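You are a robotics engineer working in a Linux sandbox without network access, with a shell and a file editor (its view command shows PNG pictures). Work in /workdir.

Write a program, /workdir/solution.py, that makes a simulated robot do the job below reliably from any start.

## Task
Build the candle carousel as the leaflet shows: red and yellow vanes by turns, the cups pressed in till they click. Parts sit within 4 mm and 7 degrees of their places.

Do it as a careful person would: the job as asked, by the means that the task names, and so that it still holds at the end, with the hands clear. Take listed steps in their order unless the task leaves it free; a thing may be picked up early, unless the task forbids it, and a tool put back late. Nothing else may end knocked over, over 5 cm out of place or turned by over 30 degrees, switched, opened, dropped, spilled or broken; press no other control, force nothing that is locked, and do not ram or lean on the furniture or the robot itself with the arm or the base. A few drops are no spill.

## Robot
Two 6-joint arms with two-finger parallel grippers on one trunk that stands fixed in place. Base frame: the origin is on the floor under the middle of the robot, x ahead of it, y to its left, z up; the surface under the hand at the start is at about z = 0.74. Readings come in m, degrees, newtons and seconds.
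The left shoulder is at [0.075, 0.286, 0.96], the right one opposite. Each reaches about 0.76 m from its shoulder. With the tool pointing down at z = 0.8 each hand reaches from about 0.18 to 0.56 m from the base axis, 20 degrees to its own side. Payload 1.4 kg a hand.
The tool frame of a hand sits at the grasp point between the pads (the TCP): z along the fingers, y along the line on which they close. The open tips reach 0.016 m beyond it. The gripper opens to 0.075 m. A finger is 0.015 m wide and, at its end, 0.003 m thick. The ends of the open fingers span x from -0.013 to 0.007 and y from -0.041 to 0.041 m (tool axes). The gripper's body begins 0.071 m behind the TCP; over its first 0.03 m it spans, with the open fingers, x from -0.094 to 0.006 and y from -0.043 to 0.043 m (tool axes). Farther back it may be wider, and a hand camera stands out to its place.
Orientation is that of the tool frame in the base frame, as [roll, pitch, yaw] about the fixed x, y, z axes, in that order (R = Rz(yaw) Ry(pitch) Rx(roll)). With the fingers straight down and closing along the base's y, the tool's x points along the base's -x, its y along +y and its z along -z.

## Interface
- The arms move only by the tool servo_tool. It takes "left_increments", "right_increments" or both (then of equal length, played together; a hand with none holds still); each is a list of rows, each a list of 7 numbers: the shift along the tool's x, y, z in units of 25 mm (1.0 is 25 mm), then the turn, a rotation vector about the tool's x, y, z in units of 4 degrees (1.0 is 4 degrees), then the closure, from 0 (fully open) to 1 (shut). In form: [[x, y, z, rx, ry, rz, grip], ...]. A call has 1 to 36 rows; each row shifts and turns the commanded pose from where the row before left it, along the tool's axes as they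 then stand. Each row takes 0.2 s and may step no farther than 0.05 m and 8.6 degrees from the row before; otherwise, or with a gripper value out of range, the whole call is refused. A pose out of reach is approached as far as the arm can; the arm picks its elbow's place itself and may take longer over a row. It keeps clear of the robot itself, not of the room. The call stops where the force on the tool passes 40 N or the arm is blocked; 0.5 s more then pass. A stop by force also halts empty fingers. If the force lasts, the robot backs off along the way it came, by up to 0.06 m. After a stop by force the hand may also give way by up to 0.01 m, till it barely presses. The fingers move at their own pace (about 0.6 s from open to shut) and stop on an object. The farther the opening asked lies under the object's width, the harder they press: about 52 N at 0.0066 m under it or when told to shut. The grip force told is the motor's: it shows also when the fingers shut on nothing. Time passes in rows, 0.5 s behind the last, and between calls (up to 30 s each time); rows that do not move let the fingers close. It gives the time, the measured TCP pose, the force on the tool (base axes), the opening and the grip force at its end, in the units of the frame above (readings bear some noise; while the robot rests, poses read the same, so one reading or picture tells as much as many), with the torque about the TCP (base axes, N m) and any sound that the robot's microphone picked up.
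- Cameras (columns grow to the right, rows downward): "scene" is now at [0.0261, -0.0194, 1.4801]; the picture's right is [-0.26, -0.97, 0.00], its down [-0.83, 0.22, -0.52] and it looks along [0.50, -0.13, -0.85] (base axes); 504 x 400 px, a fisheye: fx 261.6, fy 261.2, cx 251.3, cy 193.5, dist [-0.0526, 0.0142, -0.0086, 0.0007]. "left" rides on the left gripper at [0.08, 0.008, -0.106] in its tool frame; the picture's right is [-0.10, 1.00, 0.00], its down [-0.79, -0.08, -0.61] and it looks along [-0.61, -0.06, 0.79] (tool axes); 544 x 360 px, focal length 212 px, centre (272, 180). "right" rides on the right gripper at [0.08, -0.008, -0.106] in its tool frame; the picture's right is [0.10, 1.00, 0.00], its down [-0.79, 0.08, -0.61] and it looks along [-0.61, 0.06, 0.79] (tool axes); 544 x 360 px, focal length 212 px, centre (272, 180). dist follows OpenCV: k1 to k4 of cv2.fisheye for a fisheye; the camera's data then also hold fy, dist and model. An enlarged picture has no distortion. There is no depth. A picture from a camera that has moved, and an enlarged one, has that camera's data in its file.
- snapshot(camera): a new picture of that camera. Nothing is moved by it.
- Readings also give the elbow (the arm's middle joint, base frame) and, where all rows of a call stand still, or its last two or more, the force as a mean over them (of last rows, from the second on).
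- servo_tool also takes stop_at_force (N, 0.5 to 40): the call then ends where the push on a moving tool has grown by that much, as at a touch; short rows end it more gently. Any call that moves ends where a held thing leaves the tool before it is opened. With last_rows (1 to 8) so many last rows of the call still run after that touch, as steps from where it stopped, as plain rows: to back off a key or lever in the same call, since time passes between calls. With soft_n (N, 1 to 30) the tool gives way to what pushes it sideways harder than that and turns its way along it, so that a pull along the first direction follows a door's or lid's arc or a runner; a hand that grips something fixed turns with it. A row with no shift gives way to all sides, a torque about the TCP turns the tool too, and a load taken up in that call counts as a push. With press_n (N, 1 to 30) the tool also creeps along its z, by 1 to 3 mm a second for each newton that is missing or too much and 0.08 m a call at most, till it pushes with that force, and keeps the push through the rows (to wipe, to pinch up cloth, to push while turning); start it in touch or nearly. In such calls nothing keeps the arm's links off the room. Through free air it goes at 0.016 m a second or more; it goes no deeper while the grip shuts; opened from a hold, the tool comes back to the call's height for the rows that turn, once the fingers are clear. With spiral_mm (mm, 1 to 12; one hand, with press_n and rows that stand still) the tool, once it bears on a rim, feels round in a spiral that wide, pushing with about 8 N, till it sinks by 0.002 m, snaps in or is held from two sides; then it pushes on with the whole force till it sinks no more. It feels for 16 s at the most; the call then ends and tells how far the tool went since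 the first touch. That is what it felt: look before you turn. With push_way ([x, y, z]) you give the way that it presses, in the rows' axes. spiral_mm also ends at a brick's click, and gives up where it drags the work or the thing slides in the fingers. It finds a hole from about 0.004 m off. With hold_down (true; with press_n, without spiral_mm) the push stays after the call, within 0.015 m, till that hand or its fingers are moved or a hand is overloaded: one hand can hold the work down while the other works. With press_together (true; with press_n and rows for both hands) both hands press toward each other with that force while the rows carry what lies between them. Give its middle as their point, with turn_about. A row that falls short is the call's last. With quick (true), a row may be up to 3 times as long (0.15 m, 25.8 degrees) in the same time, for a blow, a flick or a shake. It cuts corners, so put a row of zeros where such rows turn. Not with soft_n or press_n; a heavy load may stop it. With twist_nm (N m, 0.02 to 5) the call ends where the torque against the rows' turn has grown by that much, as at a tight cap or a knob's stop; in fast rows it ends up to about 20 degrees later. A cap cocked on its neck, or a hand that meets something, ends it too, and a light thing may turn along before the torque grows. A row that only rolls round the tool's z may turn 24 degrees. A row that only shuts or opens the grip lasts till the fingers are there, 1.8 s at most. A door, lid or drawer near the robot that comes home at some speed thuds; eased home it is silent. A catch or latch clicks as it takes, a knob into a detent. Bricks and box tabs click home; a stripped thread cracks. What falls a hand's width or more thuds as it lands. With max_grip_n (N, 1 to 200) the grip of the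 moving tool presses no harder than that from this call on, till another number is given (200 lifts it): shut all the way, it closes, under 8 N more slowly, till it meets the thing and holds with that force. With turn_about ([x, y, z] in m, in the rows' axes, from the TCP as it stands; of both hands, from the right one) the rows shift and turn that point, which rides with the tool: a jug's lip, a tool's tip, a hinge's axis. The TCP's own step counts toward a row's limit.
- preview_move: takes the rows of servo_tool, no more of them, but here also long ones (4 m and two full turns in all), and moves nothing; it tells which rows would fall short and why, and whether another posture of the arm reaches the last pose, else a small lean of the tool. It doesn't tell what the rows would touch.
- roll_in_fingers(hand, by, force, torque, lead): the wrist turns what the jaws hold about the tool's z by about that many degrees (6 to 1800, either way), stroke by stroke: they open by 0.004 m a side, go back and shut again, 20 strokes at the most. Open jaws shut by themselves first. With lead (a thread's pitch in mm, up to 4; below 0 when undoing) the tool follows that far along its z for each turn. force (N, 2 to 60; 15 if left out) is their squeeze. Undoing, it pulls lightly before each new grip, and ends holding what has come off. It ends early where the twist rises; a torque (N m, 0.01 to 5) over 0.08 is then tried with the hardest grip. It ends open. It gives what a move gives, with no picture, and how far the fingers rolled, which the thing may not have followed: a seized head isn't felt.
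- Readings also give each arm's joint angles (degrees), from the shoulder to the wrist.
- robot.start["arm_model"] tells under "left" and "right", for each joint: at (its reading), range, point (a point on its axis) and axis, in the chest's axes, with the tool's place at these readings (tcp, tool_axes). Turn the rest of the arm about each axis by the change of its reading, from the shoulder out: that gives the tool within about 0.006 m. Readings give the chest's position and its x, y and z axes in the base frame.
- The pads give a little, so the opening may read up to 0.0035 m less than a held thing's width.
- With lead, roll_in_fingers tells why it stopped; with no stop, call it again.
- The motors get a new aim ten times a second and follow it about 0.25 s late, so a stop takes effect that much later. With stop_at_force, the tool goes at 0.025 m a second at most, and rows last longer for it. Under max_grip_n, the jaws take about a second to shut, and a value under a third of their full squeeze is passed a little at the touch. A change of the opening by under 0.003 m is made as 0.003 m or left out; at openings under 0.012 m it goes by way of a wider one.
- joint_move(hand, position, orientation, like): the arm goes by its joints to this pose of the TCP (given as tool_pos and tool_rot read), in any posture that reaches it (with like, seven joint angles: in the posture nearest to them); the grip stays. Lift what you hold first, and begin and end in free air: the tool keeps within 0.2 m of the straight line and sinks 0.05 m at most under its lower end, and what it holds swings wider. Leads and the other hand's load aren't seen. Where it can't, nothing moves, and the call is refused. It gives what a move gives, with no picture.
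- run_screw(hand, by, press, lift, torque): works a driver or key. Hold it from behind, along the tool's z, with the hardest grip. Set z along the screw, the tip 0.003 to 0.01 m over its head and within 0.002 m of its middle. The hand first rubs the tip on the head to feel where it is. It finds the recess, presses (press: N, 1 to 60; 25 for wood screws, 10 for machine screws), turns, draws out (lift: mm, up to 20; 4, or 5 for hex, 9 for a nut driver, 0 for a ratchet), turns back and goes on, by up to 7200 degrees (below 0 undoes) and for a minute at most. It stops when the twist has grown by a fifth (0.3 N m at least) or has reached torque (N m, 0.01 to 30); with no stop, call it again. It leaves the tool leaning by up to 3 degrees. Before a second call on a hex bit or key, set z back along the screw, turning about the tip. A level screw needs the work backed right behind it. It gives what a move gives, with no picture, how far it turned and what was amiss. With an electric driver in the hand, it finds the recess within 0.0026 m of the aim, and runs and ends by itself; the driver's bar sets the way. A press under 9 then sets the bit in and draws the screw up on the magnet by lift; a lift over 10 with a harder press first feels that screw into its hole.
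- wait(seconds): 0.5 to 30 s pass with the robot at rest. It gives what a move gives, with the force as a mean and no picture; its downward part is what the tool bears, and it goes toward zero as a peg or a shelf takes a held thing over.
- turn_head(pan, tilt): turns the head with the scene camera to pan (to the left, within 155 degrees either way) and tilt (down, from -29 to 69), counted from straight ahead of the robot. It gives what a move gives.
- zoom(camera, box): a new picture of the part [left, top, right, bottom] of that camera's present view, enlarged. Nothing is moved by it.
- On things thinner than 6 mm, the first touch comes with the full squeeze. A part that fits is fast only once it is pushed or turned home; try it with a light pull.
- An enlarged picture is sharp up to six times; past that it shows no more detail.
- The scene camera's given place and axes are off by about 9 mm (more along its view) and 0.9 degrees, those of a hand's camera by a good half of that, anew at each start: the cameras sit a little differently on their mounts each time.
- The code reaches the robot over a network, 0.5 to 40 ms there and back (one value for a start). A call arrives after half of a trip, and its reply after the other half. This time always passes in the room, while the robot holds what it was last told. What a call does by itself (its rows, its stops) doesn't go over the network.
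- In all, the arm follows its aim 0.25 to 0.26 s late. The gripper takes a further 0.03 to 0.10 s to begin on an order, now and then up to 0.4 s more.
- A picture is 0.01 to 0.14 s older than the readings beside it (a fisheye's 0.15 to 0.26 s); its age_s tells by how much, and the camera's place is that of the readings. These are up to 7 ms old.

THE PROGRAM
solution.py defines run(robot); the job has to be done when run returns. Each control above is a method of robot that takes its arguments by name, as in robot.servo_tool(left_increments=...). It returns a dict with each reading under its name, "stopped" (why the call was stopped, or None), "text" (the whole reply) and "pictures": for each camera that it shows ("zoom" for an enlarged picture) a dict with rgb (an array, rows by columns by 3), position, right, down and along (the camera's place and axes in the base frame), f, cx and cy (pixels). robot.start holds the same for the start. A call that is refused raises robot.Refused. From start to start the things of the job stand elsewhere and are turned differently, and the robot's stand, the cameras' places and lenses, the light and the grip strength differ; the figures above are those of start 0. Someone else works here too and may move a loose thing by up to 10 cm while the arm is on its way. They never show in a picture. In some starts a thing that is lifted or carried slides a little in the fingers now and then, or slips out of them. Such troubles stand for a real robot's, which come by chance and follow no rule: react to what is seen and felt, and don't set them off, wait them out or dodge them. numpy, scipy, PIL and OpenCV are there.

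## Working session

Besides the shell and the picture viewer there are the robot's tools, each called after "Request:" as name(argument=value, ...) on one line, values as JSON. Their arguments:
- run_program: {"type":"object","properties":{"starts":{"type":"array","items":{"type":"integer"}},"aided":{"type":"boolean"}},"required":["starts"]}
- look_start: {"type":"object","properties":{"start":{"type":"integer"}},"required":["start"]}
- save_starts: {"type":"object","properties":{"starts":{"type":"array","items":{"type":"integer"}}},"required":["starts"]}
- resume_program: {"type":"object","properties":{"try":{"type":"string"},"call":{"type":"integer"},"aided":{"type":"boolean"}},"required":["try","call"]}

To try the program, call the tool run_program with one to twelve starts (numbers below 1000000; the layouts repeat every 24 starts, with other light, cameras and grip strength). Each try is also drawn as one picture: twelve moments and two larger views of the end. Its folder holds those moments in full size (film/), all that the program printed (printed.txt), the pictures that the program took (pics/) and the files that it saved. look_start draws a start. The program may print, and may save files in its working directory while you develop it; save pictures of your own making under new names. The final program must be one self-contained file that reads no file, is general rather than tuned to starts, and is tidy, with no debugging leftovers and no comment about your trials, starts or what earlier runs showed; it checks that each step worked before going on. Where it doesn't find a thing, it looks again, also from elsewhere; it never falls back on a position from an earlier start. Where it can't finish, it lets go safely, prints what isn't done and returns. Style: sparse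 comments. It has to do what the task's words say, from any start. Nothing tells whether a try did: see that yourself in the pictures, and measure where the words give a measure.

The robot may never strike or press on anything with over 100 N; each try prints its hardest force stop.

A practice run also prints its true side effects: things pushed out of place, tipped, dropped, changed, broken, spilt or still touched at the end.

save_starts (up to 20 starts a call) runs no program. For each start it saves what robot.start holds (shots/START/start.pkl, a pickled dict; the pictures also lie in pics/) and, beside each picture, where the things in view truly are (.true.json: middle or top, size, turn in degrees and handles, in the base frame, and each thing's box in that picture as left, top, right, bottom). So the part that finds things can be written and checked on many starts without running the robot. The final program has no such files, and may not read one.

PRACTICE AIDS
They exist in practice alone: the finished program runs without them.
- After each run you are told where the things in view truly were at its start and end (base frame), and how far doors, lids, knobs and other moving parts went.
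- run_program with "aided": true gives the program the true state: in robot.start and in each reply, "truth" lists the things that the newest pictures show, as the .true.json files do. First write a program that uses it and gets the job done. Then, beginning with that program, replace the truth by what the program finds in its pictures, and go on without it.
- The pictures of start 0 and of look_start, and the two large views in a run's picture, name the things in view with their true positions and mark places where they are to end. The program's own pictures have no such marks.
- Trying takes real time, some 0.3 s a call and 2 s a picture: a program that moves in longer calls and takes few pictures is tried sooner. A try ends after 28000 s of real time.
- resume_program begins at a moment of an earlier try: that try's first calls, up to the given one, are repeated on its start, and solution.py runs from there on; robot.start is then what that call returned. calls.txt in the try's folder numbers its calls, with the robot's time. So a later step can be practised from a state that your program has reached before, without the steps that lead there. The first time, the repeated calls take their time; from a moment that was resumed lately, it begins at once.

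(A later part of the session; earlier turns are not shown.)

View /tmp/m.png

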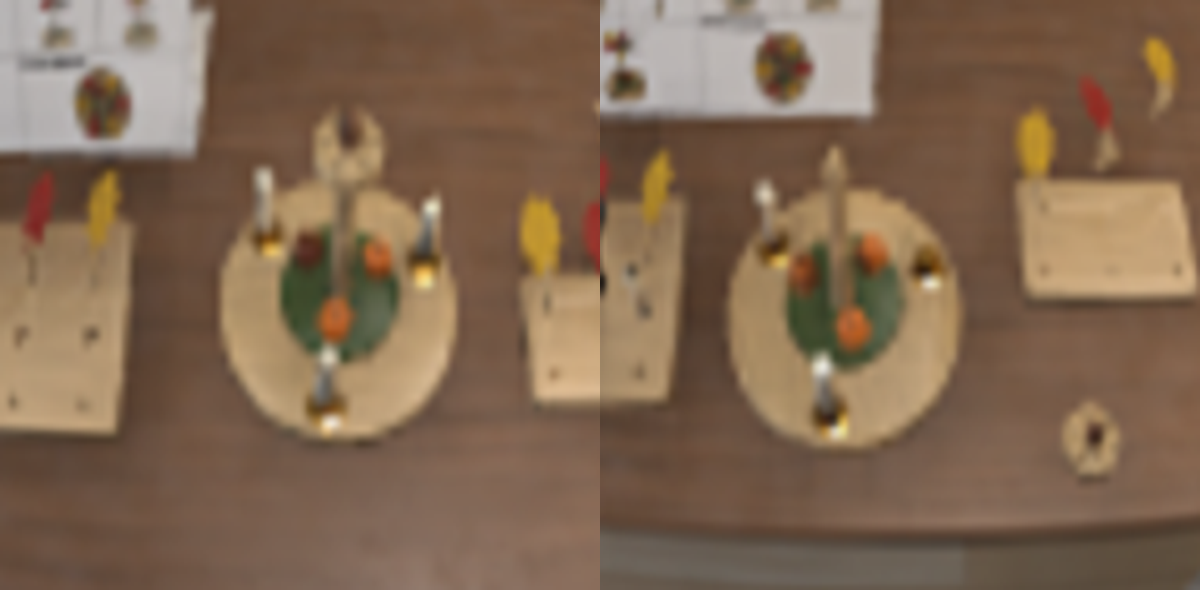

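```bash
cd /workdir; cat src/i_look.py src/b_parts.py
```

```text
# ---------------------------------------------------------------- looking from the hands

UNSEEN = 0.2  # a fit that scores less tells nothing


def outlooks(arm, point, distances, leans=(-10, 75), count=300, jitter=0.15):
    """Joint angles, picked at random, at which the hand's camera looks at the point."""
    random, poses = arm.cell.random, []
    facing = heading(point - arm.model.root[:3, 3])
    for _ in range(count):
        T = leaning(facing + random.uniform(-55, 55), random.uniform(*leans), random.uniform(-1, 1) ** 3 * 200)
        ahead = unit([*random.uniform(-jitter, jitter, 2), 1]) * random.uniform(*distances)
        poses.append(shift(*(point - apply(T @ arm.mount, ahead))) @ T)
    q = arm.model.joints_for(np.array(poses))
    return q[arm.model.room(q) > 8]


def telling_views(arm, point, count):
    """Views of the base that tell the most about the arm."""
    q = outlooks(arm, point, (0.2, 0.3), (-15, 50), 900)
    tools = arm.model.true_pose(q)
    q = q[(tools[:, 2, 3] > TABLE_Z + 0.12) & ((tools @ arm.mount)[:, 2, 2] < -0.55)]
    q = q[arm.clearance(q, FULL_OPENING) >= FAR][:70]
    models, doubt, views = [arm.model.linearised(x, arm.mount)[1:] for x in q], arm.model.doubt, []
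    for _ in range(count):
        best = int(np.argmax([np.linalg.slogdet(H @ doubt @ H.T + play)[1] for H, play in models]))
        H, play = models[best]
        doubt = doubt - doubt @ H.T @ np.linalg.solve(H @ doubt @ H.T + play, H @ doubt)
        views.append(q[best])
    return sorted(views, key=lambda x: x[5])


def seat_camera(arm, shots):
    """Finds the camera's place on the hand from the fingers in its pictures."""
    camera = Guess(arm.told_mount, spread(6, 0.4))
    sights = [Sight(picture, camera, fingers(opening), Guess(np.eye(4))) for picture, _, opening in shots]
    snap_to(sights[0], 24, camera)
    adjust(sights, (16, 10, 6, 4))
    if np.median([s.score for s in sights]) < 0.6:
        raise Trouble(f"the {arm.hand} camera doesn't show its fingers")
    arm.mount = camera.pose


def sight_base(cell, arm, picture, q, opening):
    """Fits the hand's camera to the base, and lets the arm's model learn from that."""
    sights = []
    for roll in (0, -4, 4):
        camera = arm.model.expect(q, arm.mount)
        screens = [Thing("fingers", fingers(opening, True), camera.pose @ inv(arm.mount))]
        camera.pose = camera.pose @ turn("z", roll)
        sight = Sight(picture, camera, BASE, Guess(cell.base.pose), screens, 400)
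        for reach, reaches in ((48, (12,)), (8, (8, 5, 4))):
            snap_to(sight, reach, camera)
            adjust([sight], reaches)
            screens[0].pose = camera.pose @ inv(arm.mount)
        sights.append(sight)
    sight = max(sights, key=lambda s: s.score)
    if sight.score > 0.5:
        arm.model.learn(q, arm.mount, sight.camera)
    return sight


def view_base(cell, arm):
    """Learns where the hand and its camera truly are, first from one high view of the base, then from several."""
    shots, top = [], apply(cell.base.pose, [0, 0, 20 * MM])
    way = unit((top - arm.model.root[:3, 3]) * [1, 1, 0])
    first = arm.model.joints_for(frame(arm.model.root[:3, 3] * [1, 1, 0] + 0.33 * way + 1.0 * UP) @ leaning(heading(way), 0))
    for count in (1, 6):
        for i, q in enumerate(telling_views(arm, top, count) if shots else [first]):
            arm.asked = (0.075, 0.045, 0.02)[i % 3]
            arm.travel(q, 0.035)
            cell.call("wait", seconds=0.5)
            shots.append((Picture(cell.robot.snapshot(camera=arm.hand)["pictures"][arm.hand]), arm.q, arm.opening))
        arm.asked = FULL_OPENING
        seat_camera(arm, shots)
        arm.model.forget()
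        sights = [s for s in (sight_base(cell, arm, *shot) for shot in shots) if s.score > 0.5]
        if len(sights) < 0.6 * len(shots):
            return False
    spots = np.c_[circle(0, 0, 0.06), np.full(24, 20 * MM)]
    wood = np.vstack([s.picture.sample(s.picture.project(apply(s.relative(), spots))[None])[0] for s in sights])
    arm.gains = WOOD_RGB / np.median(wood, 0)
    return True


def calibrate(cell, arm):
    """Views the base till it has stood still all the while."""
    for _ in range(4):
        before, seen = cell.base.pose, view_base(cell, arm)
        review(cell)
        if seen and np.linalg.norm(gap(cell.base.pose, before) * [1, 1, 1, 0.1, 0.1, 0.1]) < 0.002:
            return
        arm.model.forget()
    raise Trouble(f"the {arm.hand} camera doesn't show the base")


def known_about(T, origin, mm, degrees):
    """Information on a pose at `origin` that is uncertain by so much along and about the axes of T."""
    A = np.kron(np.eye(2), T[:3, :3])
    A[:3, 3:] = -skew(origin - T[:3, 3]) @ T[:3, :3]
    return np.linalg.inv(A @ np.linalg.inv(spread(mm, degrees)) @ A.T)


def in_fingers(arm, looseness=1.0):
    return known_about(arm.pose(), arm.load.pose[:3, 3], (2 * looseness, 0.7, 2 * looseness), (2.5, 4 * looseness, 2.5))


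def standing(thing, height=1.5):
    """What is known of a thing that isn't in a hand."""
    if thing.state != "loose":
        return spread([3, 3, height], [0.6, 0.6, 4])
    if angle(thing.pose[:3, 2], UP) < 5:
        return spread([6, 6, 1.2], [1.5, 1.5, 8])
    return known_about(frame(thing.middle()), thing.pose[:3, 3], [6, 6, 2], 6)


def whole_of(thing, margin=0.014):
    return apply(thing.pose, box_around(thing.shape.centre, thing.shape.half + margin))


def observe(cell, viewers, known, focus):
    """Fits things to new pictures of the focus, trusting the first camera's place; gives each thing's score.
    While the fit is poor it searches farther, and tries a load as turned between the pads."""
    pictures = [viewer.picture(focus) for viewer in viewers]
    keep("observe", cell, viewers, known, focus, pictures)  #D
    before = [t.pose for t in known]  #D
    tilts = (-14, 14, -30, 30, -52, 52) if any(thing.state == "held" for thing in known) else ()
    best, scores = None, [0]
    for reach, tilt in [(0, 0), (5, 0), (12, 0), (24, 0)] + [(15, tilt) for tilt in tilts]:
        if min(scores) < (0.5 if reach > 12 else 0.58):
            sights = fit_together(cell, viewers, pictures, known, reach * MM, tilt)
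            merit = sum(s.gain - (0.05 * bool(reach) + 0.03 * bool(tilt)) * len(s.points) * s.spacing for s in sights)
            if not best or merit > best[0]:
                counts, marks = np.array([(len(s.points), s.score) for s in sights]).T.reshape(2, len(viewers), -1)
                best, scores = (merit, sights), (counts * marks).sum(0) / (counts.sum(0) + 15)
                how = reach, tilt, marks, counts  #D
    for thing, sight, score in zip(known, best[1], scores):
        if score >= UNSEEN:
            thing.pose = sight.body.pose
    cell.settle(known)
    note("observe", [t.name for t in known], scores, *how, *[gap(t.pose, b) * MD for t, b in zip(known, before)], "cam", gap(best[1][-1].camera.pose, best[1][-1].camera.prior) * MD, shot=best[1])  #D
    return scores


def fit_together(cell, viewers, pictures, known, reach, tilt):
    """Sights of each thing in each picture, fitted after a search for shifts of up to `reach`."""
    tilted = {arm.load: arm.pose() @ turn("y", tilt) @ arm.hold for arm in cell.arms if arm.load}
    bodies = {thing: Guess(tilted.get(thing, thing.pose), information) for thing, information in known.items()}
    sights, riders = [], []
    for viewer, picture in zip(viewers, pictures):
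        camera = Guess(viewer.camera(), spread(2, 0.3) if sights else None)
        eye = camera.pose[:3, 3]
        for i, (thing, body) in enumerate(bodies.items()):
            screens = cell.screens(eye, thing.middle(), thing.shape.radius, [thing])
            sights.append(Sight(picture, camera, thing.shape, body, screens, 300))
            own = thing is viewer.load
            landmark = camera.known is not None and not i and (own or thing.state != "held")
            if reach and not (own and tilt and not landmark):
                pixels = min(reach, 5 * MM if own else reach) * picture.f / np.linalg.norm(thing.middle() - eye)
                snap_to(sights[-1], int(np.clip(pixels, 4, 120)), camera if landmark else body)
            riders += [Sight(picture, camera, t.shape, body, cell.screens(eye, t.middle(), t.shape.radius, [t]), 110, t.seat)
                       for t in cell.children(thing) if t not in known and t.name in ("pumpkin", "cup")]
    adjust(sights + riders, (12, 8, 5, 4))
    return sights


def look_closer(cell, arm, thing):
    """Finds from the hand how a loose thing truly lies."""
    picture, camera, eye = arm.picture(whole_of(thing, 0.02)), Guess(arm.camera()), cell.head.camera()[:3, 3]
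    keep("closer", cell, arm, thing, picture)  #D
    screens, sights = cell.screens(camera.pose[:3, 3], thing.middle(), thing.shape.radius, [thing]), []
    for reach in (0.008, 0.016, 0.03):
        if not sights or sights[0].score < 0.6:
            start = Guess(thing.pose, standing(thing), 0.12, thing.holder)
            sights.append(best_fit(picture, camera, thing.shape, [start], screens, reach))
    sight = max(sights, key=lambda s: s.gain)
    if sight.score < 0.6:
        others = guesses(cell, thing.kind, eye, apply(thing.pose, thing.kind.spot), heading(thing.pose[:, 0]))
        sight = max(sight, explain(cell, picture, camera, thing.kind, others, eye, [thing]), key=lambda s: s.gain)
    note("closer", thing.name, sight.score, gap(sight.body.pose, thing.pose) * MD, shot=[sight])  #D
    if sight.score < 0.4:
        cell.forget(thing)
        raise Trouble(f"the {thing.name} isn't where it was")
    thing.pose, thing.holder = sight.body.pose, sight.body.holder


def look_at_load(cell, arm):
    """Finds how the thing lies in the fingers, which hide too much of it for the hand's camera alone."""
    thing = arm.load
    if not arm.holding() or observe(cell, [arm, cell.head], {thing: in_fingers(arm)}, whole_of(thing, 0.02))[0] < UNSEEN:
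        raise Trouble(f"the {thing.name} isn't in the fingers")


def look_around(cell, kind):
    """Seeks missing parts with the hands' cameras, from places that see past the carousel."""
    for x, y in ((0.6, 0.1), (0.45, 0.35), (0.62, 0.3), (0.4, 0.05)):
        for arm in cell.arms:
            q = outlooks(arm, np.array([x, y * arm.side, TABLE_Z]), (0.3, 0.42), (-10, 45))
            q = q[(arm.model.true_pose(q) @ arm.mount)[:, 2, 2] < -0.7]
            q = q[arm.clearance(q, FULL_OPENING, mate=False) >= FAR] if len(q) else q
            if len(q) and not arm.load:
                cell.park(cell.other(arm))
                arm.asked = FULL_OPENING
                arm.travel(q[np.argmin(arm.sweep(q - arm.q))])
                cell.call("wait", seconds=0.5)
                picture = Picture(cell.robot.snapshot(camera=arm.hand)["pictures"][arm.hand], arm.gains)
                search(cell, arm, Plan([picture], arm.camera()))
                if cell.named(kind.name, "loose"):
                    return


def in_sight(cell, eye, points, but=(), more=()):
    """The share of the points that nothing hides from the eye."""
    hidden = np.zeros(len(points), bool)
    for t in cell.screens(eye, points.mean(0), 0.03, but, more):
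        back = inv(t.pose)
        hidden |= t.shape.blocks(apply(back, eye), apply(back, points), 2 * MM, -0.4 * MM)
    return 1 - hidden.mean()


def post_lookout(cell, arm, points, but):
    """Sends the idle hand to where it sees the points across the working hand's line of sight."""
    idle, middle = cell.other(arm), points.mean(0)
    q = outlooks(idle, middle, (0.2, 0.46), (0, 75), 1100)
    eyes = (idle.model.true_pose(q) @ idle.mount)[:, :3, 3]
    rays = unit(eyes - middle)
    costs = (np.abs(rays @ unit(arm.camera()[:3, 3] - middle)) + 2 * np.maximum(0.4 - rays[:, 2], 0)
             + 1.5 * np.linalg.norm(eyes - middle, axis=1) + 0.2 * idle.sweep(q - idle.q))
    clear = np.nonzero(idle.clearance(q, FULL_OPENING) > 0.028)[0] if len(q) else []
    best = sorted(clear, key=lambda i: costs[i])[:25]
    own = {i: Thing("fingers", fingers(FULL_OPENING, True), idle.model.true_pose(q[i])) for i in best}
    best.sort(key=lambda i: costs[i] - 3 * in_sight(cell, eyes[i], points, but, [own[i]]))
    idle.asked = FULL_OPENING
    for i in best[:3]:
        if idle.plan(q[i], 0.022) is not None:
            idle.travel(q[i])
            cell.call("wait", seconds=0.5)
            return idle
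    return cell.head


# ---------------------------------------------------------------- the kit, in mm; a part's origin is its foot

def rounded(length, width, r):
    corners = ((1, 1), (-1, 1), (-1, -1), (1, -1))
    return np.vstack([circle(sx * (length / 2 - r), sy * (width / 2 - r), r, 16)[np.arange(4 * i, 4 * i + 5) % 16]
                      for i, (sx, sy) in enumerate(corners)])


def board(length, width, holes, radius):
    return Shape([Plate("wood", rounded(length, width, 9.5), 20, shift(z=0.01))],
                 [Mouths([circle(holes, y, radius) for y in (-75, 0, 75)], 20)])


def row_of(x, z):
    return [shift(x * MM, y * MM, z * MM) for y in (-75, 0, 75)]


def around(x, z, count):
    return [turn("z", 360 * i / count) @ shift(x * MM, 0, z * MM) for i in range(count)]


LEAF_SIDE = [(0, 7.8), (1.2, 12), (3, 13.8), (5.5, 14.1), (10, 12.7), (14.5, 11.6), (17.5, 12.6), (21, 17.2), (23.5, 21),
             (26, 21.9), (29, 20.3), (33, 17.5), (36.5, 17.2), (40, 19.7), (43, 22.7), (45.5, 23.9), (48, 22.9),
             (52, 18.9), (56, 16), (60, 16.2), (65, 17.7), (68, 17.3), (71, 13.8), (74.5, 6), (78, 0.9), (82, 1.1)]
LEAF = shift(26.6 * MM, 0, 27.2 * MM) @ turn("x", -30.5)


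def vane(colour):
    stem = [(-3.8, 0), (3.8, 0), (4.6, 0.9), (4.6, 14.2), (18.2, 14.2), (36, 23.1), (36, 30.8), (-5.9, 30.9), (-5.9, 14.2),
            (-4.6, 14.2), (-4.6, 0.9)]
    leaf = [(x, -y) for x, y in LEAF_SIDE] + [(85.6, 0)] + LEAF_SIDE[::-1]
    return Shape([Plate("wood", stem, 4.8, turn("x", 90)), Plate(colour, leaf, 1.5, LEAF, sharp=False)])


BASE = Shape([Lathe("wood", [(0, 3, 0), (122, 3, 0), (122, 20, 1), (0, 20, 0)], 96),
              Lathe("metal", [(0, 20, 0), (8.15, 20, 1), (8.15, 23.4, 1), (2.8, 23.4, 0), (2.8, 91, 0), (0.8, 98, 0),
                              (0, 98, 0)], 24)],
             [Mouths(ring_of(circle(96.1, 0, 5.5), 3), 20)])
TURNTABLE = Shape([Lathe("green", [(0, 0, 0), (61, 0, 1), (61, 12, 1), (0, 12, 0)]),
                   Lathe("wood", [(0, 12, 0), (10.6, 12, 1), (10.3, 87, 0), (11.6, 95, 0), (10.3, 101, 0), (10, 159.3, 0),
                                  (8.5, 164, 0), (11, 170.3, 0), (11, 175.2, 1), (6, 175.2, 1), (6, 189.3, 0), (4.8, 191.2, 1),
                                  (0, 191.2, 0)], rough=0.25)],
                  [Mouths(ring_of(circle(41, 0, 4.7), 3), 12)])
PUMPKIN = Shape([Lathe("orange", [(0, 15, 0), (10, 15, 0), (12.9, 17, 0), (15.2, 21, 0), (16.3, 25, 0), (16.3, 29, 0),
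                                  (15.6, 33, 0), (13.4, 37, 0), (10.5, 39.4, 0), (7, 40, 0), (0, 38, 0)], 24, 0.7),
                 Lathe("wood", [(0, 0, 0), (3.2, 0, 0), (4, 1, 0), (4, 11.2, 0), (11, 11.2, 1), (11, 15.2, 1), (0, 15.2, 0)]),
                 Lathe("stalk", [(0, 38, 0), (2.9, 39, 0), (1.7, 45, 0), (0, 48, 0)], 12, 1.2)])
CUP = Shape([Lathe("brass", [(0, 0, 0), (4.2, 0, 0), (5, 1.2, 0), (5, 11, 0), (16.7, 11, 0), (19, 13.6, 1), (12, 15.6, 1),
                             (12, 34.6, 1), (9.3, 34.6, 1), (8.35, 33.6, 1), (8.35, 18.6, 1), (0, 18.6, 0)])])
CANDLE = Shape([Lathe("wax", [(0, 0, 0), (7.2, 0, 0), (8, 1, 0), (8, 72.5, 0), (7.2, 73.7, 1), (0, 74, 0)], 32),
                Lathe("wick", [(0, 74, 0), (0.6, 74, 0), (0.6, 82, 0), (0, 82, 0)], 6)])
HUB = Shape([Lathe("wood", [(0, 0, 0), (29, 0, 0), (29, 16.6, 1), (0, 16.6, 0)]),
             Lathe("dark", [(0, 16.6, 0), (9.6, 16.6, 1), (7, 21, 0), (10.9, 26, 0), (10.9, 30, 0), (9, 31, 0),
                            (8.4, 39.7, 0), (0.3, 48, 0), (0, 48, 0)], 24, 0.3)],
            [Mouths(ring_of(oblong(20.6, 0, 9.3, 5.3), 6), 16.6)])
LEAFLET = Shape([Plate("paper", [(0, 0), (175, 0), (175, 260), (148, 260)], 424, turn("x", 90))])
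BOARDS = {board(200, 220, -75, 5.3): {"cup": row_of(-75, 9.5), "candle": row_of(-17, 6), "vane": row_of(36, 6)},
          board(120, 200, -34.6, 4.2): {"pumpkin": row_of(-34.6, 9.3), "vane": row_of(27, 6)}}


class Kind:
    """`paint` finds it, in a patch of at least `area` mm2 about `spot`. It lies at one of the `rests`, given as roll and
    pitch, or near one of the `leanings`; a turn by `period` about its axis doesn't show."""

    def __init__(self, name, shape, count, paint, area, spot, rests, leanings, period=None):
        self.name, self.shape, self.count, self.paint, self.area = name, shape, count, paint, area
        self.spot, self.period, self.family = np.array(spot) * MM, period, name.split()[-1]
        self.rests, self.leanings = ([r if np.ndim(r) else (r, 0) for r in rolls] for rolls in (rests, leanings))


VANE_LIES = ([(41, 10.5), (53, 6)],
             [(0, 0), (25, 5), (85, 5), (120, 0), (150, 0), (180, 0), (-144, 0), (-90, 0), (-45, 10), (30, -15), (60, -15),
              (100, -15), (-120, -15), (-170, -15)])
KINDS = {k.name: k for k in (
    Kind("turntable", TURNTABLE, 1, "green", 2500, (0, 0, 12), (0, 106), (), 120),
    Kind("pumpkin", PUMPKIN, 3, "orange", 250, (0, 0, 28), (0, 72), (100, 138)),
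    Kind("cup", CUP, 3, "brass", 200, (0, 0, 19), (0, 42, 108, 180), (25, 75)),
    Kind("candle", CANDLE, 3, "white", 150, (0, 0, 55), (0, 90), (75, 105)),
    Kind("hub", HUB, 1, "wood", 700, (0, 0, 14), (0, 90, 132), (), 60),
    Kind("red vane", vane("red"), 3, "red", 200, (68, 0, 28), *VANE_LIES),
    Kind("yellow vane", vane("yellow"), 3, "yellow", 200, (68, 0, 28), *VANE_LIES))}

FINGER = [(-30, 9.1, -37.2, 12.8), (-13.2, 8.5, -27.3, 6.5), (16, 6.8, -6, 2.55)]
FINGER_ROOT = [(-70, 9, -94, 28), (-58, 8.5, -88, 24), (-48, 8.5, -62, 20)]
FULL_OPENING = 0.075


def fingers(opening, whole=False):
    return Shape([Finger(FINGER_ROOT * whole + FINGER, opening / 2 + 0.7 * MM, side) for side in (1, -1)])


# ---------------------------------------------------------------- colours

WOOD_RGB, TABLE_RGB = np.array([200, 168, 124]), np.array([128, 97, 76])
# From pale to deep, as log(red / green) and log(green / blue), and the width of that band.
TINTS = {"wood": (0.13, 0.24, 0.25, 0.55, 0.06), "yellow": (0.17, 0.5, 0.28, 1.35, 0.065),
         "orange": (0.45, 0.44, 0.76, 1.42, 0.1), "red": (0.42, 0.0, 1.25, 0.25, 0.12),
         "green": (-0.05, 0.25, -0.16, 0.65, 0.08), "brass": (0.15, 0.6, 0.6, 1.7, 0.17),
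         "white": (0.0, 0.02, 0.08, 0.15, 0.06), "wax": (0.0, 0.02, 0.18, 0.27, 0.05),
         "paper": (-0.02, -0.08, 0.04, 0.02, 0.07), "stalk": (0.15, 0.3, 0.4, 0.5, 0.1)}


def tint(paint, rgb, slack=1.0):
    """How well the colours pass for that paint, from 0 to 1."""
    u0, v0, u1, v1, width = TINTS[paint]
    c = np.log(rgb + 4)
    u, v, du, dv = c[..., 0] - c[..., 1] - u0, c[..., 1] - c[..., 2] - v0, u1 - u0, v1 - v0
    t = np.clip((u * du + v * dv) / (du * du + dv * dv), 0, 1)
    return 1 / (1 + (((u - t * du) ** 2 + (v - t * dv) ** 2) / (slack * width) ** 2) ** 2)


def plausible(paint, inner, outer, rim):
    """How likely an edge with these colours on its two sides is one of that paint."""
    if paint == "hole":
        return (inner.sum(-1) < 0.85 * outer.sum(-1)) * 1.0
    if paint == "hand":
        grey = np.abs(inner[..., 0] - inner[..., 2]) < 15 + 0.25 * inner[..., 0]
        return np.where(inner.sum(-1) < outer.sum(-1), 1.0, 0.3) * np.where(grey, 1.0, 0.3)
    if paint not in TINTS:
        return np.ones(inner.shape[:2])
    mine, beyond = tint(paint, inner, 1.3), tint(paint, outer)
    if paint == "brass":
        mine = np.maximum(mine, inner[..., 0] > 225)
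    if paint == "wood":
        return 0.35 + 0.65 * np.where(rim, mine, np.maximum(mine, beyond))
    return (0.15 + 0.85 * np.where(rim, mine, np.maximum(mine, beyond))) * (1 - 0.4 * beyond * rim)
```

```bash
cd /workdir; cat src/h_find.py
```

```text
# ---------------------------------------------------------------- finding things

class Plan:
    """Pictures from one place, laid onto the level of the boards' tops."""
    CELL, LEVEL, CORNER = 0.002, TABLE_Z + 0.02, np.array([0.18, -0.66])

    def __init__(self, pictures, camera, arms=()):
        x, y = np.meshgrid(np.arange(360), np.arange(660), indexing="ij")
        self.points = np.dstack([np.dstack([x, y]) * self.CELL + self.CORNER, np.full(x.shape, self.LEVEL)])
        self.rgb, best = np.zeros(x.shape + (3,), np.float32), np.zeros(x.shape)
        for picture in pictures:
            P = apply(inv(camera @ picture.turned), self.points)
            u = picture.project(P)
            inside = np.minimum(u, picture.size - 1 - u).min(-1) * (P[..., 2] > 0)
            self.rgb[inside > best] = picture.sample(u)[inside > best]
            best = np.maximum(best, inside)
        self.pictures, self.eye, seen = pictures, camera[:3, 3], np.uint8(best > 0)
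        for arm in arms:
            for centre, radius in zip(*arm.balls(arm.q, arm.opening, arm.carried())):
                if centre[2] < self.eye[2] - 0.05:
                    scale = (self.eye[2] - self.LEVEL) / (self.eye[2] - centre[2])
                    cv2.circle(seen, self.cells(centre[None])[0].tolist(), int((radius + 0.006) * scale / self.CELL), 0, -1)
        self.seen = seen > 0

    def cells(self, P):
        P = self.eye + (P - self.eye) * (self.LEVEL - self.eye[2]) / (P[:, 2:] - self.eye[2])
        return np.int32((P[:, :2] - self.CORNER) / self.CELL)[:, ::-1].copy()

    def mask(self, paint):
        mask = (tint(paint, self.rgb) > 0.5) & self.seen
        return mask & (self.rgb.mean(-1) > {"white": 125, "paper": 125, "wood": 112}.get(paint, 0))

    def cover(self, thing, pad=0.006):
        """Where the thing shows in the plan."""
        mask = np.zeros(self.seen.shape, np.uint8)
        for solid in thing.shape.solids:
            P = apply(thing.pose, solid.vertices)
            P = P[P[:, 2] < self.eye[2] - 0.02]
            if len(P):
                cv2.fillConvexPoly(mask, cv2.convexHull(self.cells(P)), 1)
        return cv2.dilate(mask, np.ones((2 * int(pad / self.CELL) + 1,) * 2, np.uint8)) > 0

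    def match(self, mask, outline, yaws):
        """The pose on the table at which an outline best fits the mask."""
        small = cv2.resize(np.float32(mask), None, fx=0.5, fy=0.5, interpolation=cv2.INTER_AREA)
        half, best = int(np.linalg.norm(outline, axis=1).max() / self.CELL / 2) + 5, (-np.inf,)
        for yaw in yaws:
            inside = np.zeros((2 * half + 1,) * 2, np.uint8)
            corners = outline @ turn("z", yaw)[:2, :2].T / self.CELL / 2 + half
            cv2.fillConvexPoly(inside, np.int32(np.round(corners))[:, ::-1].copy(), 1)
            band = cv2.dilate(inside, np.ones((7, 7), np.uint8)) - inside
            fit = cv2.filter2D(small, -1, np.float32(inside / inside.sum() - 0.6 * band / band.sum()))
            i, j = np.unravel_index(fit.argmax(), fit.shape)
            best = max(best, (fit[i, j], i, j, yaw))
        return frame([*self.points[2 * best[1], 2 * best[2], :2], TABLE_Z]) @ turn("z", best[3])

    def patches(self, mask, area):
        """Middle and long direction of each patch of at least that many mm2, the largest first."""
        mask = cv2.morphologyEx(np.uint8(mask), cv2.MORPH_OPEN, np.ones((2, 2), np.uint8))
        mask = cv2.morphologyEx(mask, cv2.MORPH_CLOSE, np.ones((5, 5), np.uint8))
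        _, labels, stats, _ = cv2.connectedComponentsWithStats(mask)
        found = []
        for i in 1 + np.argsort(-stats[1:, 4]):
            if stats[i, 4] * (self.CELL / MM) ** 2 >= area:
                P = self.points[labels == i]
                found.append((P.mean(0), heading(np.linalg.eigh(np.cov(P[:, :2].T))[1][:, 1])))
        return found


def on_ray(eye, point, z):
    return eye + (point - eye) * (z - eye[2]) / (point[2] - eye[2])


def level_prior(mm, yaw, tilt=0.01, height=0.05):
    return spread([mm, mm, height], [tilt, tilt, yaw])


def best_fit(picture, camera, shape, starts, screens=(), reach=0.008):
    """The best of the sights that begin at these guesses."""
    sights = [Sight(picture, camera, shape, guess, screens, 110) for guess in starts]
    scale = picture.f / np.linalg.norm(apply(starts[0].pose, shape.centre) - camera.pose[:3, 3])
    for s in sights:
        snap_to(s, int(np.clip(reach * scale, 4, 140)), s.body, level=s.body.known[2, 2] > 0.1 / MM ** 2)
        adjust([s], (int(np.clip(0.004 * scale, 5, 14)),))
    sights = sorted(sights, key=lambda s: -s.gain)[:4]
    for s in sights:
        s.count = 220
        adjust([s], (int(np.clip(0.003 * scale, 5, 10)), 5, 4))
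    return max(sights, key=lambda s: s.gain)


def on_table(pose):
    return frame([*pose[:2, 3], TABLE_Z]) @ turn("z", heading(pose[:, 0]))


def tile_of(cell, plan, point):
    return min(plan.pictures, key=lambda p: np.linalg.norm(p.project(apply(inv(cell.head.pose @ p.turned), point)) - p.size / 2))


def find_flat(cell, plan, shape, others):
    """Seeks the base or a board where the others aren't; gives its pose, or None."""
    mask = plan.mask("wood")
    for thing in others:
        mask &= ~plan.cover(thing)
    if shape is BASE:
        pose, yaws = plan.match(mask | plan.mask("green"), circle(0, 0, 0.122), [0]), range(0, 120, 15)
    else:
        pose, yaws = plan.match(mask, shape.solids[0].polygon, range(-90, 90, 3)), (0, 180)
    starts = [Guess(pose @ turn("z", yaw), level_prior(15, 12, 0.8, 14)) for yaw in yaws]
    sight = best_fit(tile_of(cell, plan, pose[:3, 3]), Guess(cell.head.pose), shape, starts)
    note("flat", sight.score, sight.body.pose[:3, 3] / MM, shot=[sight])  #D
    return sight.body.pose if sight.score > 0.45 else None


def find_scenery(cell, pictures):
    """Sets the colours right and finds the base, the boards and the leaflet; they also show how the head sits."""
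    head, found = cell.head, []

    def balance(gains):
        head.gains = head.gains * gains
        for p in pictures:
            p.rgb *= np.float32(gains)
        return Plan(pictures, head.pose)

    plan = Plan(pictures, head.pose)
    plan = balance(TABLE_RGB / np.median(plan.rgb[50:300, 60:600].reshape(-1, 3), 0))
    middle = plan.match(plan.mask("wood"), circle(0, 0, 0.122), [0])[:3, 3]
    plan = balance(WOOD_RGB / np.median(plan.rgb[np.linalg.norm(plan.points - middle, axis=2) < 0.1], 0))
    for shape in (BASE, *BOARDS):
        pose = find_flat(cell, plan, shape, found)
        if pose is not None:
            found.append(Thing("base" if shape is BASE else "board", shape, pose, "scenery"))
        elif shape is BASE:
            raise Trouble("the base isn't in view")
    camera = Guess(head.pose, known_about(head.pose, head.pose[:3, 3], (6, 6, 14), 0.7))
    sights = [Sight(tile_of(cell, plan, t.middle()), camera, t.shape, Guess(t.pose, level_prior(25, 3)), count=400)
              for t in found]
    for sight in sights:
        sight.body.prior = on_table(sight.body.pose)
    adjust(sights, (6, 6, 4, 4))
    note("scenery", np.array([s.score for s in sights]), gap(camera.pose, head.pose) * MD, shot=sights)  #D
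    head.pose, cell.base = camera.pose, found[0]
    for thing, sight in zip(found, sights):
        thing.pose = sight.body.pose
    cell.things += found + find_leaflet(Plan(pictures, head.pose))


def follow_boards(cell, plan):
    for board in cell.named("board"):
        screens = cell.screens(plan.eye, board.middle(), board.shape.radius, [board])
        sight = Sight(tile_of(cell, plan, board.middle()), Guess(cell.head.pose), board.shape,
                      Guess(board.pose, level_prior(5, 2)), screens)
        adjust([sight], (6, 4))
        pose = sight.body.pose
        if sight.score < 0.45:
            pose = find_flat(cell, plan, board.shape, [t for t in cell.things if t.state == "scenery" and t is not board])
        if pose is not None and np.linalg.norm(gap(pose, board.pose) * [1, 1, 0, 0, 0, 0.1]) > 0.003:
            note("board moved", sight.score, gap(pose, board.pose) * MD)  #D
            board.pose = on_table(pose)


def find_leaflet(plan):
    paper = plan.mask("paper") & (plan.points[..., 0] > 0.55) & (np.abs(plan.points[..., 1]) < 0.6)
    count, labels, stats, _ = cv2.connectedComponentsWithStats(np.uint8(paper))
    if count < 2 or stats[1:, 4].max() < 2000:
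        return []
    paper = cv2.morphologyEx(np.uint8(labels == 1 + stats[1:, 4].argmax()), cv2.MORPH_CLOSE, np.ones((9, 9), np.uint8))
    columns = np.nonzero(paper.any(0))[0]
    front = np.array([on_ray(plan.eye, p, TABLE_Z) for p in plan.points[paper.argmax(0)[columns], columns]])
    lines = [(p, unit(q - p)) for p, q in itertools.combinations(front[::8], 2)]
    on = max((np.abs(cross(front - p, way)[:, 2]) < 0.004 for p, way in lines), key=np.sum)
    a, b = front[on][[0, -1]]
    return [Thing("leaflet", LEAFLET, frame((a + b) / 2) @ turn("z", heading(b - a) - 90), "scenery", 0.002)]


def ground(cell, P):
    """How far these points are from the table and what lies flat on it."""
    supports = [t for t in cell.things if t.name in ("base", "board") or t.name == "turntable" and t.state == "set"]
    return np.min([P[..., 2] - TABLE_Z] + [t.shape.distance(apply(inv(t.pose), P)) for t in supports], 0)


def lay(cell, shape, pose, eye):
    """The pose moved along the line of sight until the shape rests on something."""
    skin = apply(pose, shape.skin(0.004))
    ray = unit(skin.mean(0) - eye)
    t = (TABLE_Z - skin[:, 2].min()) / ray[2]
    if ground(cell, skin + t * ray).min() < -0.005:
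        t += 0.045 / ray[2]
        for _ in range(8):
            t += ground(cell, skin + t * ray).min()
    return shift(*(t * ray)) @ pose


def guesses(cell, kind, eye, spot, direction):
    """The ways in which a thing of that kind could lie, with its patch of colour at the spot."""
    found = []
    for holder in cell.named("board"):
        for hole in BOARDS[holder.shape].get(kind.family, ()):
            seen = on_ray(eye, apply(holder.pose @ hole, kind.spot), spot[2])
            if np.linalg.norm(seen - spot) < 0.025:
                found.append(Guess(holder.pose @ hole, spread(1.8, 2.5), 0.12, holder))
    for i, (roll, pitch) in enumerate(kind.rests + kind.leanings):
        upright = roll in (0, 180) and kind.family != "vane"
        if kind.family == "vane":
            yaws = (direction, direction + 180)
        elif upright:
            yaws = np.arange(0, kind.period or 1, 15)
        else:
            yaws = (direction + 90, direction - 90) if kind.family == "candle" else range(0, 360, 40)
        known, favour = spread([25, 25, 8], 18), 0.0
        if i < len(kind.rests):
            known, favour = (level_prior(20, 15, 0.5, 2), 0.08) if upright else (level_prior(20, 18, 2.5, 2), 0.04)
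        for yaw in yaws:
            pose = frame(spot) @ turn("z", yaw) @ turn("y", pitch) @ turn("x", roll) @ frame(-kind.spot)
            found.append(Guess(lay(cell, kind.shape, pose, eye), known, favour))
    return found


def outline_points(centre, radius):
    return box_around(centre, 0.75 * radius + 0.012)


def explain(cell, picture, camera, kind, starts, eye, but=()):
    """The sight that best explains the picture; while that is poor, guesses are varied at random."""
    middle = apply(starts[0].pose, kind.shape.centre)
    screens = cell.screens(camera.pose[:3, 3], middle, kind.shape.radius + 0.02, but)
    sight = best_fit(picture, camera, kind.shape, starts, screens)
    for _ in range(3):
        if 0.25 < sight.score < (0.72 if kind.family == "vane" else 0.58):
            varied = []
            for i in range(36):
                pose = (starts[cell.random.integers(len(starts))].prior if i % 2 else sight.body.pose) @ frame(kind.spot)
                pose = nudge(pose, cell.random.normal(size=6) * [0.005, 0.005, 0, 0.2, 0.2, 0.2]) @ frame(-kind.spot)
                varied.append(Guess(lay(cell, kind.shape, pose, eye), spread([25, 25, 8], 18)))
            sight = max(sight, best_fit(picture, camera, kind.shape, varied, screens, 0.012), key=lambda s: s.gain)
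    return sight


def identify(cell, viewer, kind, spot, direction, pictures):
    """The thing of that kind that best explains the viewer's picture at the spot, and how well."""
    camera = Guess(viewer.camera())
    eye = camera.pose[:3, 3]
    starts = guesses(cell, kind, eye, spot, direction)
    region = outline_points(np.mean([apply(g.pose, kind.shape.centre) for g in starts[:2]], 0), kind.shape.radius)
    picture = next((p for p in pictures if p.holds(p.project(apply(inv(camera.pose @ p.turned), region))).all()), None)
    if picture is None:
        picture = viewer.picture(region)
        pictures.append(picture)
    sight = explain(cell, picture, camera, kind, starts, eye)
    thing = Thing(kind.name, kind.shape, sight.body.pose)
    thing.holder = sight.body.holder
    if not thing.holder:
        thing.pose = lay(cell, kind.shape, thing.pose, eye)
    thing.sight = sight  #D
    return thing, sight.score + sight.body.favour


def search(cell, viewer, plan):
    """Looks for the parts whose places aren't known."""
    pictures = []
    table = (np.abs(plan.points[..., 1]) < 0.63) & (plan.points[..., 0] < 0.86)
    for name in ("turntable", "red vane", "pumpkin", "yellow vane", "candle", "cup", "hub"):
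        kind = KINDS[name]
        missing = kind.count - len(cell.named(name))
        if not missing:
            continue
        mask = plan.mask(kind.paint) & table
        for thing in cell.things:
            if thing.name == "leaflet" or thing.kind and thing.kind.paint in RIVALS[kind.paint] or name == "hub":
                mask &= ~plan.cover(thing, 0.0 if thing.name == "leaflet" else 0.004)
        found = []
        for spot, direction in plan.patches(mask, kind.area)[:missing + 4]:
            if sum(score > 0.62 for _, score in found) < missing:
                found.append(identify(cell, viewer, kind, spot, direction, pictures))
        for thing, score in sorted(found, key=lambda f: -f[1]):
            apart = all(np.linalg.norm(t.middle() - thing.middle()) > 0.018 for t in cell.named(name))
            if score > 0.45 and apart and len(cell.named(name)) < kind.count:
                cell.things.append(thing)


RIVALS = {"green": (), "red": ("red",), "orange": ("orange",), "yellow": ("yellow",), "white": ("white",), "wood": (),
          "brass": ("brass", "yellow", "orange", "green")}


def refit(cell, picture, thing, known, yaws=(0,)):
    """Fits a part of the carousel, with what is stuck in it, starting from each of the turns; gives the sights.
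    What rides loosely on it stays turned as it is."""
    camera, tried = Guess(cell.head.camera()), []
    parts = {thing: np.eye(4), **{t: t.seat for t in cell.children(thing) if t.kind.count > 1}}
    parts.update({t: seat @ t.seat for part, seat in list(parts.items())[1:] for t in cell.children(part)})
    riders = [(t, heading(t.pose[:, 0])) for t in rotors(cell) if t is not thing]
    for yaw in yaws:
        body = Guess(thing.pose @ turn("z", yaw), known)
        turned = [Thing(part.name, part.shape, body.pose @ seat) for part, seat in parts.items()]
        sights = [Sight(picture, camera, part.shape, body,
                        cell.screens(camera.pose[:3, 3], part.middle(), part.shape.radius, [part, *parts], turned),
                        110 if i else 300, seat) for i, (part, seat) in enumerate(zip(turned, parts.values()))]
        if thing is cell.base:
            snap_to(sights[0], 40, body, level=True)
        adjust(sights, (9, 5, 4))
        tried.append(sights)
    best = max(tried, key=lambda sights: sum(s.gain for s in sights))
    thing.pose = best[0].body.pose
    cell.settle([thing])
    for rider, yaw in riders:
        rider.pose = rider.pose @ turn("z", yaw - heading(rider.pose[:, 0]))
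        cell.settle([rider])
    return dict(zip(parts, best))


def rotors(cell):
    return cell.named("turntable", "set") + cell.named("hub", "set")


def follow_carousel(cell, plan):
    """Finds where the base now stands and how the turntable and the hub are turned; forgets parts that have left them.
    Gives the picture of it."""
    base = cell.base

    def look():
        heights = (0, 0.24 if rotors(cell) else 0.1)
        return cell.head.picture(np.vstack([apply(base.pose, np.c_[circle(0, 0, 0.135), np.full(24, z)]) for z in heights]))

    for thing in cell.things:
        if thing.state == "set":
            thing.seat = thing.socket.resting(thing)
    base.pose, picture = on_table(base.pose), look()
    cell.settle([base])
    if refit(cell, picture, base, level_prior(10, 4))[base].score < 0.5:
        pose = find_flat(cell, plan, BASE, cell.named("board"))
        if pose is None:
            raise Trouble("the base isn't in view")
        base.pose = on_table(pose)
        cell.settle([base])
        picture = look()
    wheels = {**{t: spread([1, 1, 0.5], [0.3, 0.3, 8]) for t in rotors(cell)[::-1]}, base: level_prior(10, 6)}
    for wheel, known in wheels.items():
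        for yaws in (0,) if wheel is base else (0, -10, 10, -20, 20), range(0, 360, 10):
            if not any(s.doubtful() for s in refit(cell, picture, wheel, known, yaws).values()):
                break
            note("doubtful", wheel.name, len(yaws))  #D
    sights = {}
    for wheel in reversed(wheels):
        sights.update(refit(cell, picture, wheel, wheels[wheel]))
    note("carousel", np.array([s.score for s in sights.values()]), base.pose[:2, 3], [round(heading(t.pose[:, 0]), 1) for t in cell.things if t.name in ("base", "turntable", "hub") and t.state != "loose"], shot=sights.values())  #D
    for thing, sight in sights.items():
        best = max(s.score for t, s in sights.items() if thing in (t, t.parent))
        if thing.name not in ("base", "cup") and best < 0.22 and len(sight.points) > max(0.5 * sight.unscreened, 20):
            note("gone", thing.name, sight.score)  #D
            cell.forget(thing)
    return picture


def find_seated(cell, picture):
    """Looks in the empty places for parts that are missing; a cup is in its place only once it has clicked."""
    camera = Guess(cell.head.camera())
    for kind in KINDS.values():
        for socket in free_sockets(cell, kind):
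            if kind.name != "cup" and len(cell.named(kind.name)) < kind.count:
                thing = Thing(kind.name, kind.shape, socket.pose())
                starts = [Guess(socket.parent.pose @ socket.resting(thing) @ turn("z", yaw), spread(1, [1.5, 1.5, 3]))
                          for yaw in range(0, kind.period or 1, 6)]
                screens = cell.screens(camera.pose[:3, 3], thing.middle(), kind.shape.radius)
                sight = best_fit(picture, camera, kind.shape, starts, screens, 0.002)
                note("seated?", kind.name, sight.score, len(sight.points))  #D
                if sight.score > 0.5 and (sight.score - 0.3) * len(sight.points) > 4.5:
                    thing.pose = sight.body.pose
                    socket.receive(thing)
                    cell.things.append(thing)


def review(cell):
    """With the hands out of the way, looks over the table; loose things whose place looks different are sought anew."""
    for arm in sorted(cell.arms, key=lambda arm: arm.load is not None):
        cell.park(arm)
    head = cell.head = cell.head or Head(cell)
    tiles = [head.picture(box_around([0.52, y, 0.76], [0.29, 0.24, 0])) for y in (0.4, 0, -0.4)]
    first = not cell.base
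    if first:
        find_scenery(cell, tiles)
    plan = Plan(tiles, head.pose, [arm for arm in cell.arms if arm.load])
    if not first:
        follow_boards(cell, plan)
        carousel = follow_carousel(cell, plan)
    look = cv2.blur(plan.rgb, (3, 3))
    for thing in cell.named("", "loose"):
        if thing.look and plan.seen[thing.look[0]].mean() > 0.95:
            if (np.abs(look[thing.look[0]] - thing.look[1]).max(-1) > 22).mean() > 0.12:
                note("changed", thing.name)  #D
                cell.forget(thing)
    if not first:
        find_seated(cell, carousel)
    search(cell, head, plan)
    for thing in cell.named("", "loose"):
        patch = np.nonzero(plan.cover(thing, 0.002))
        if len(patch[0]) and plan.seen[patch].mean() > 0.95:
            thing.look = patch, look[patch]
```

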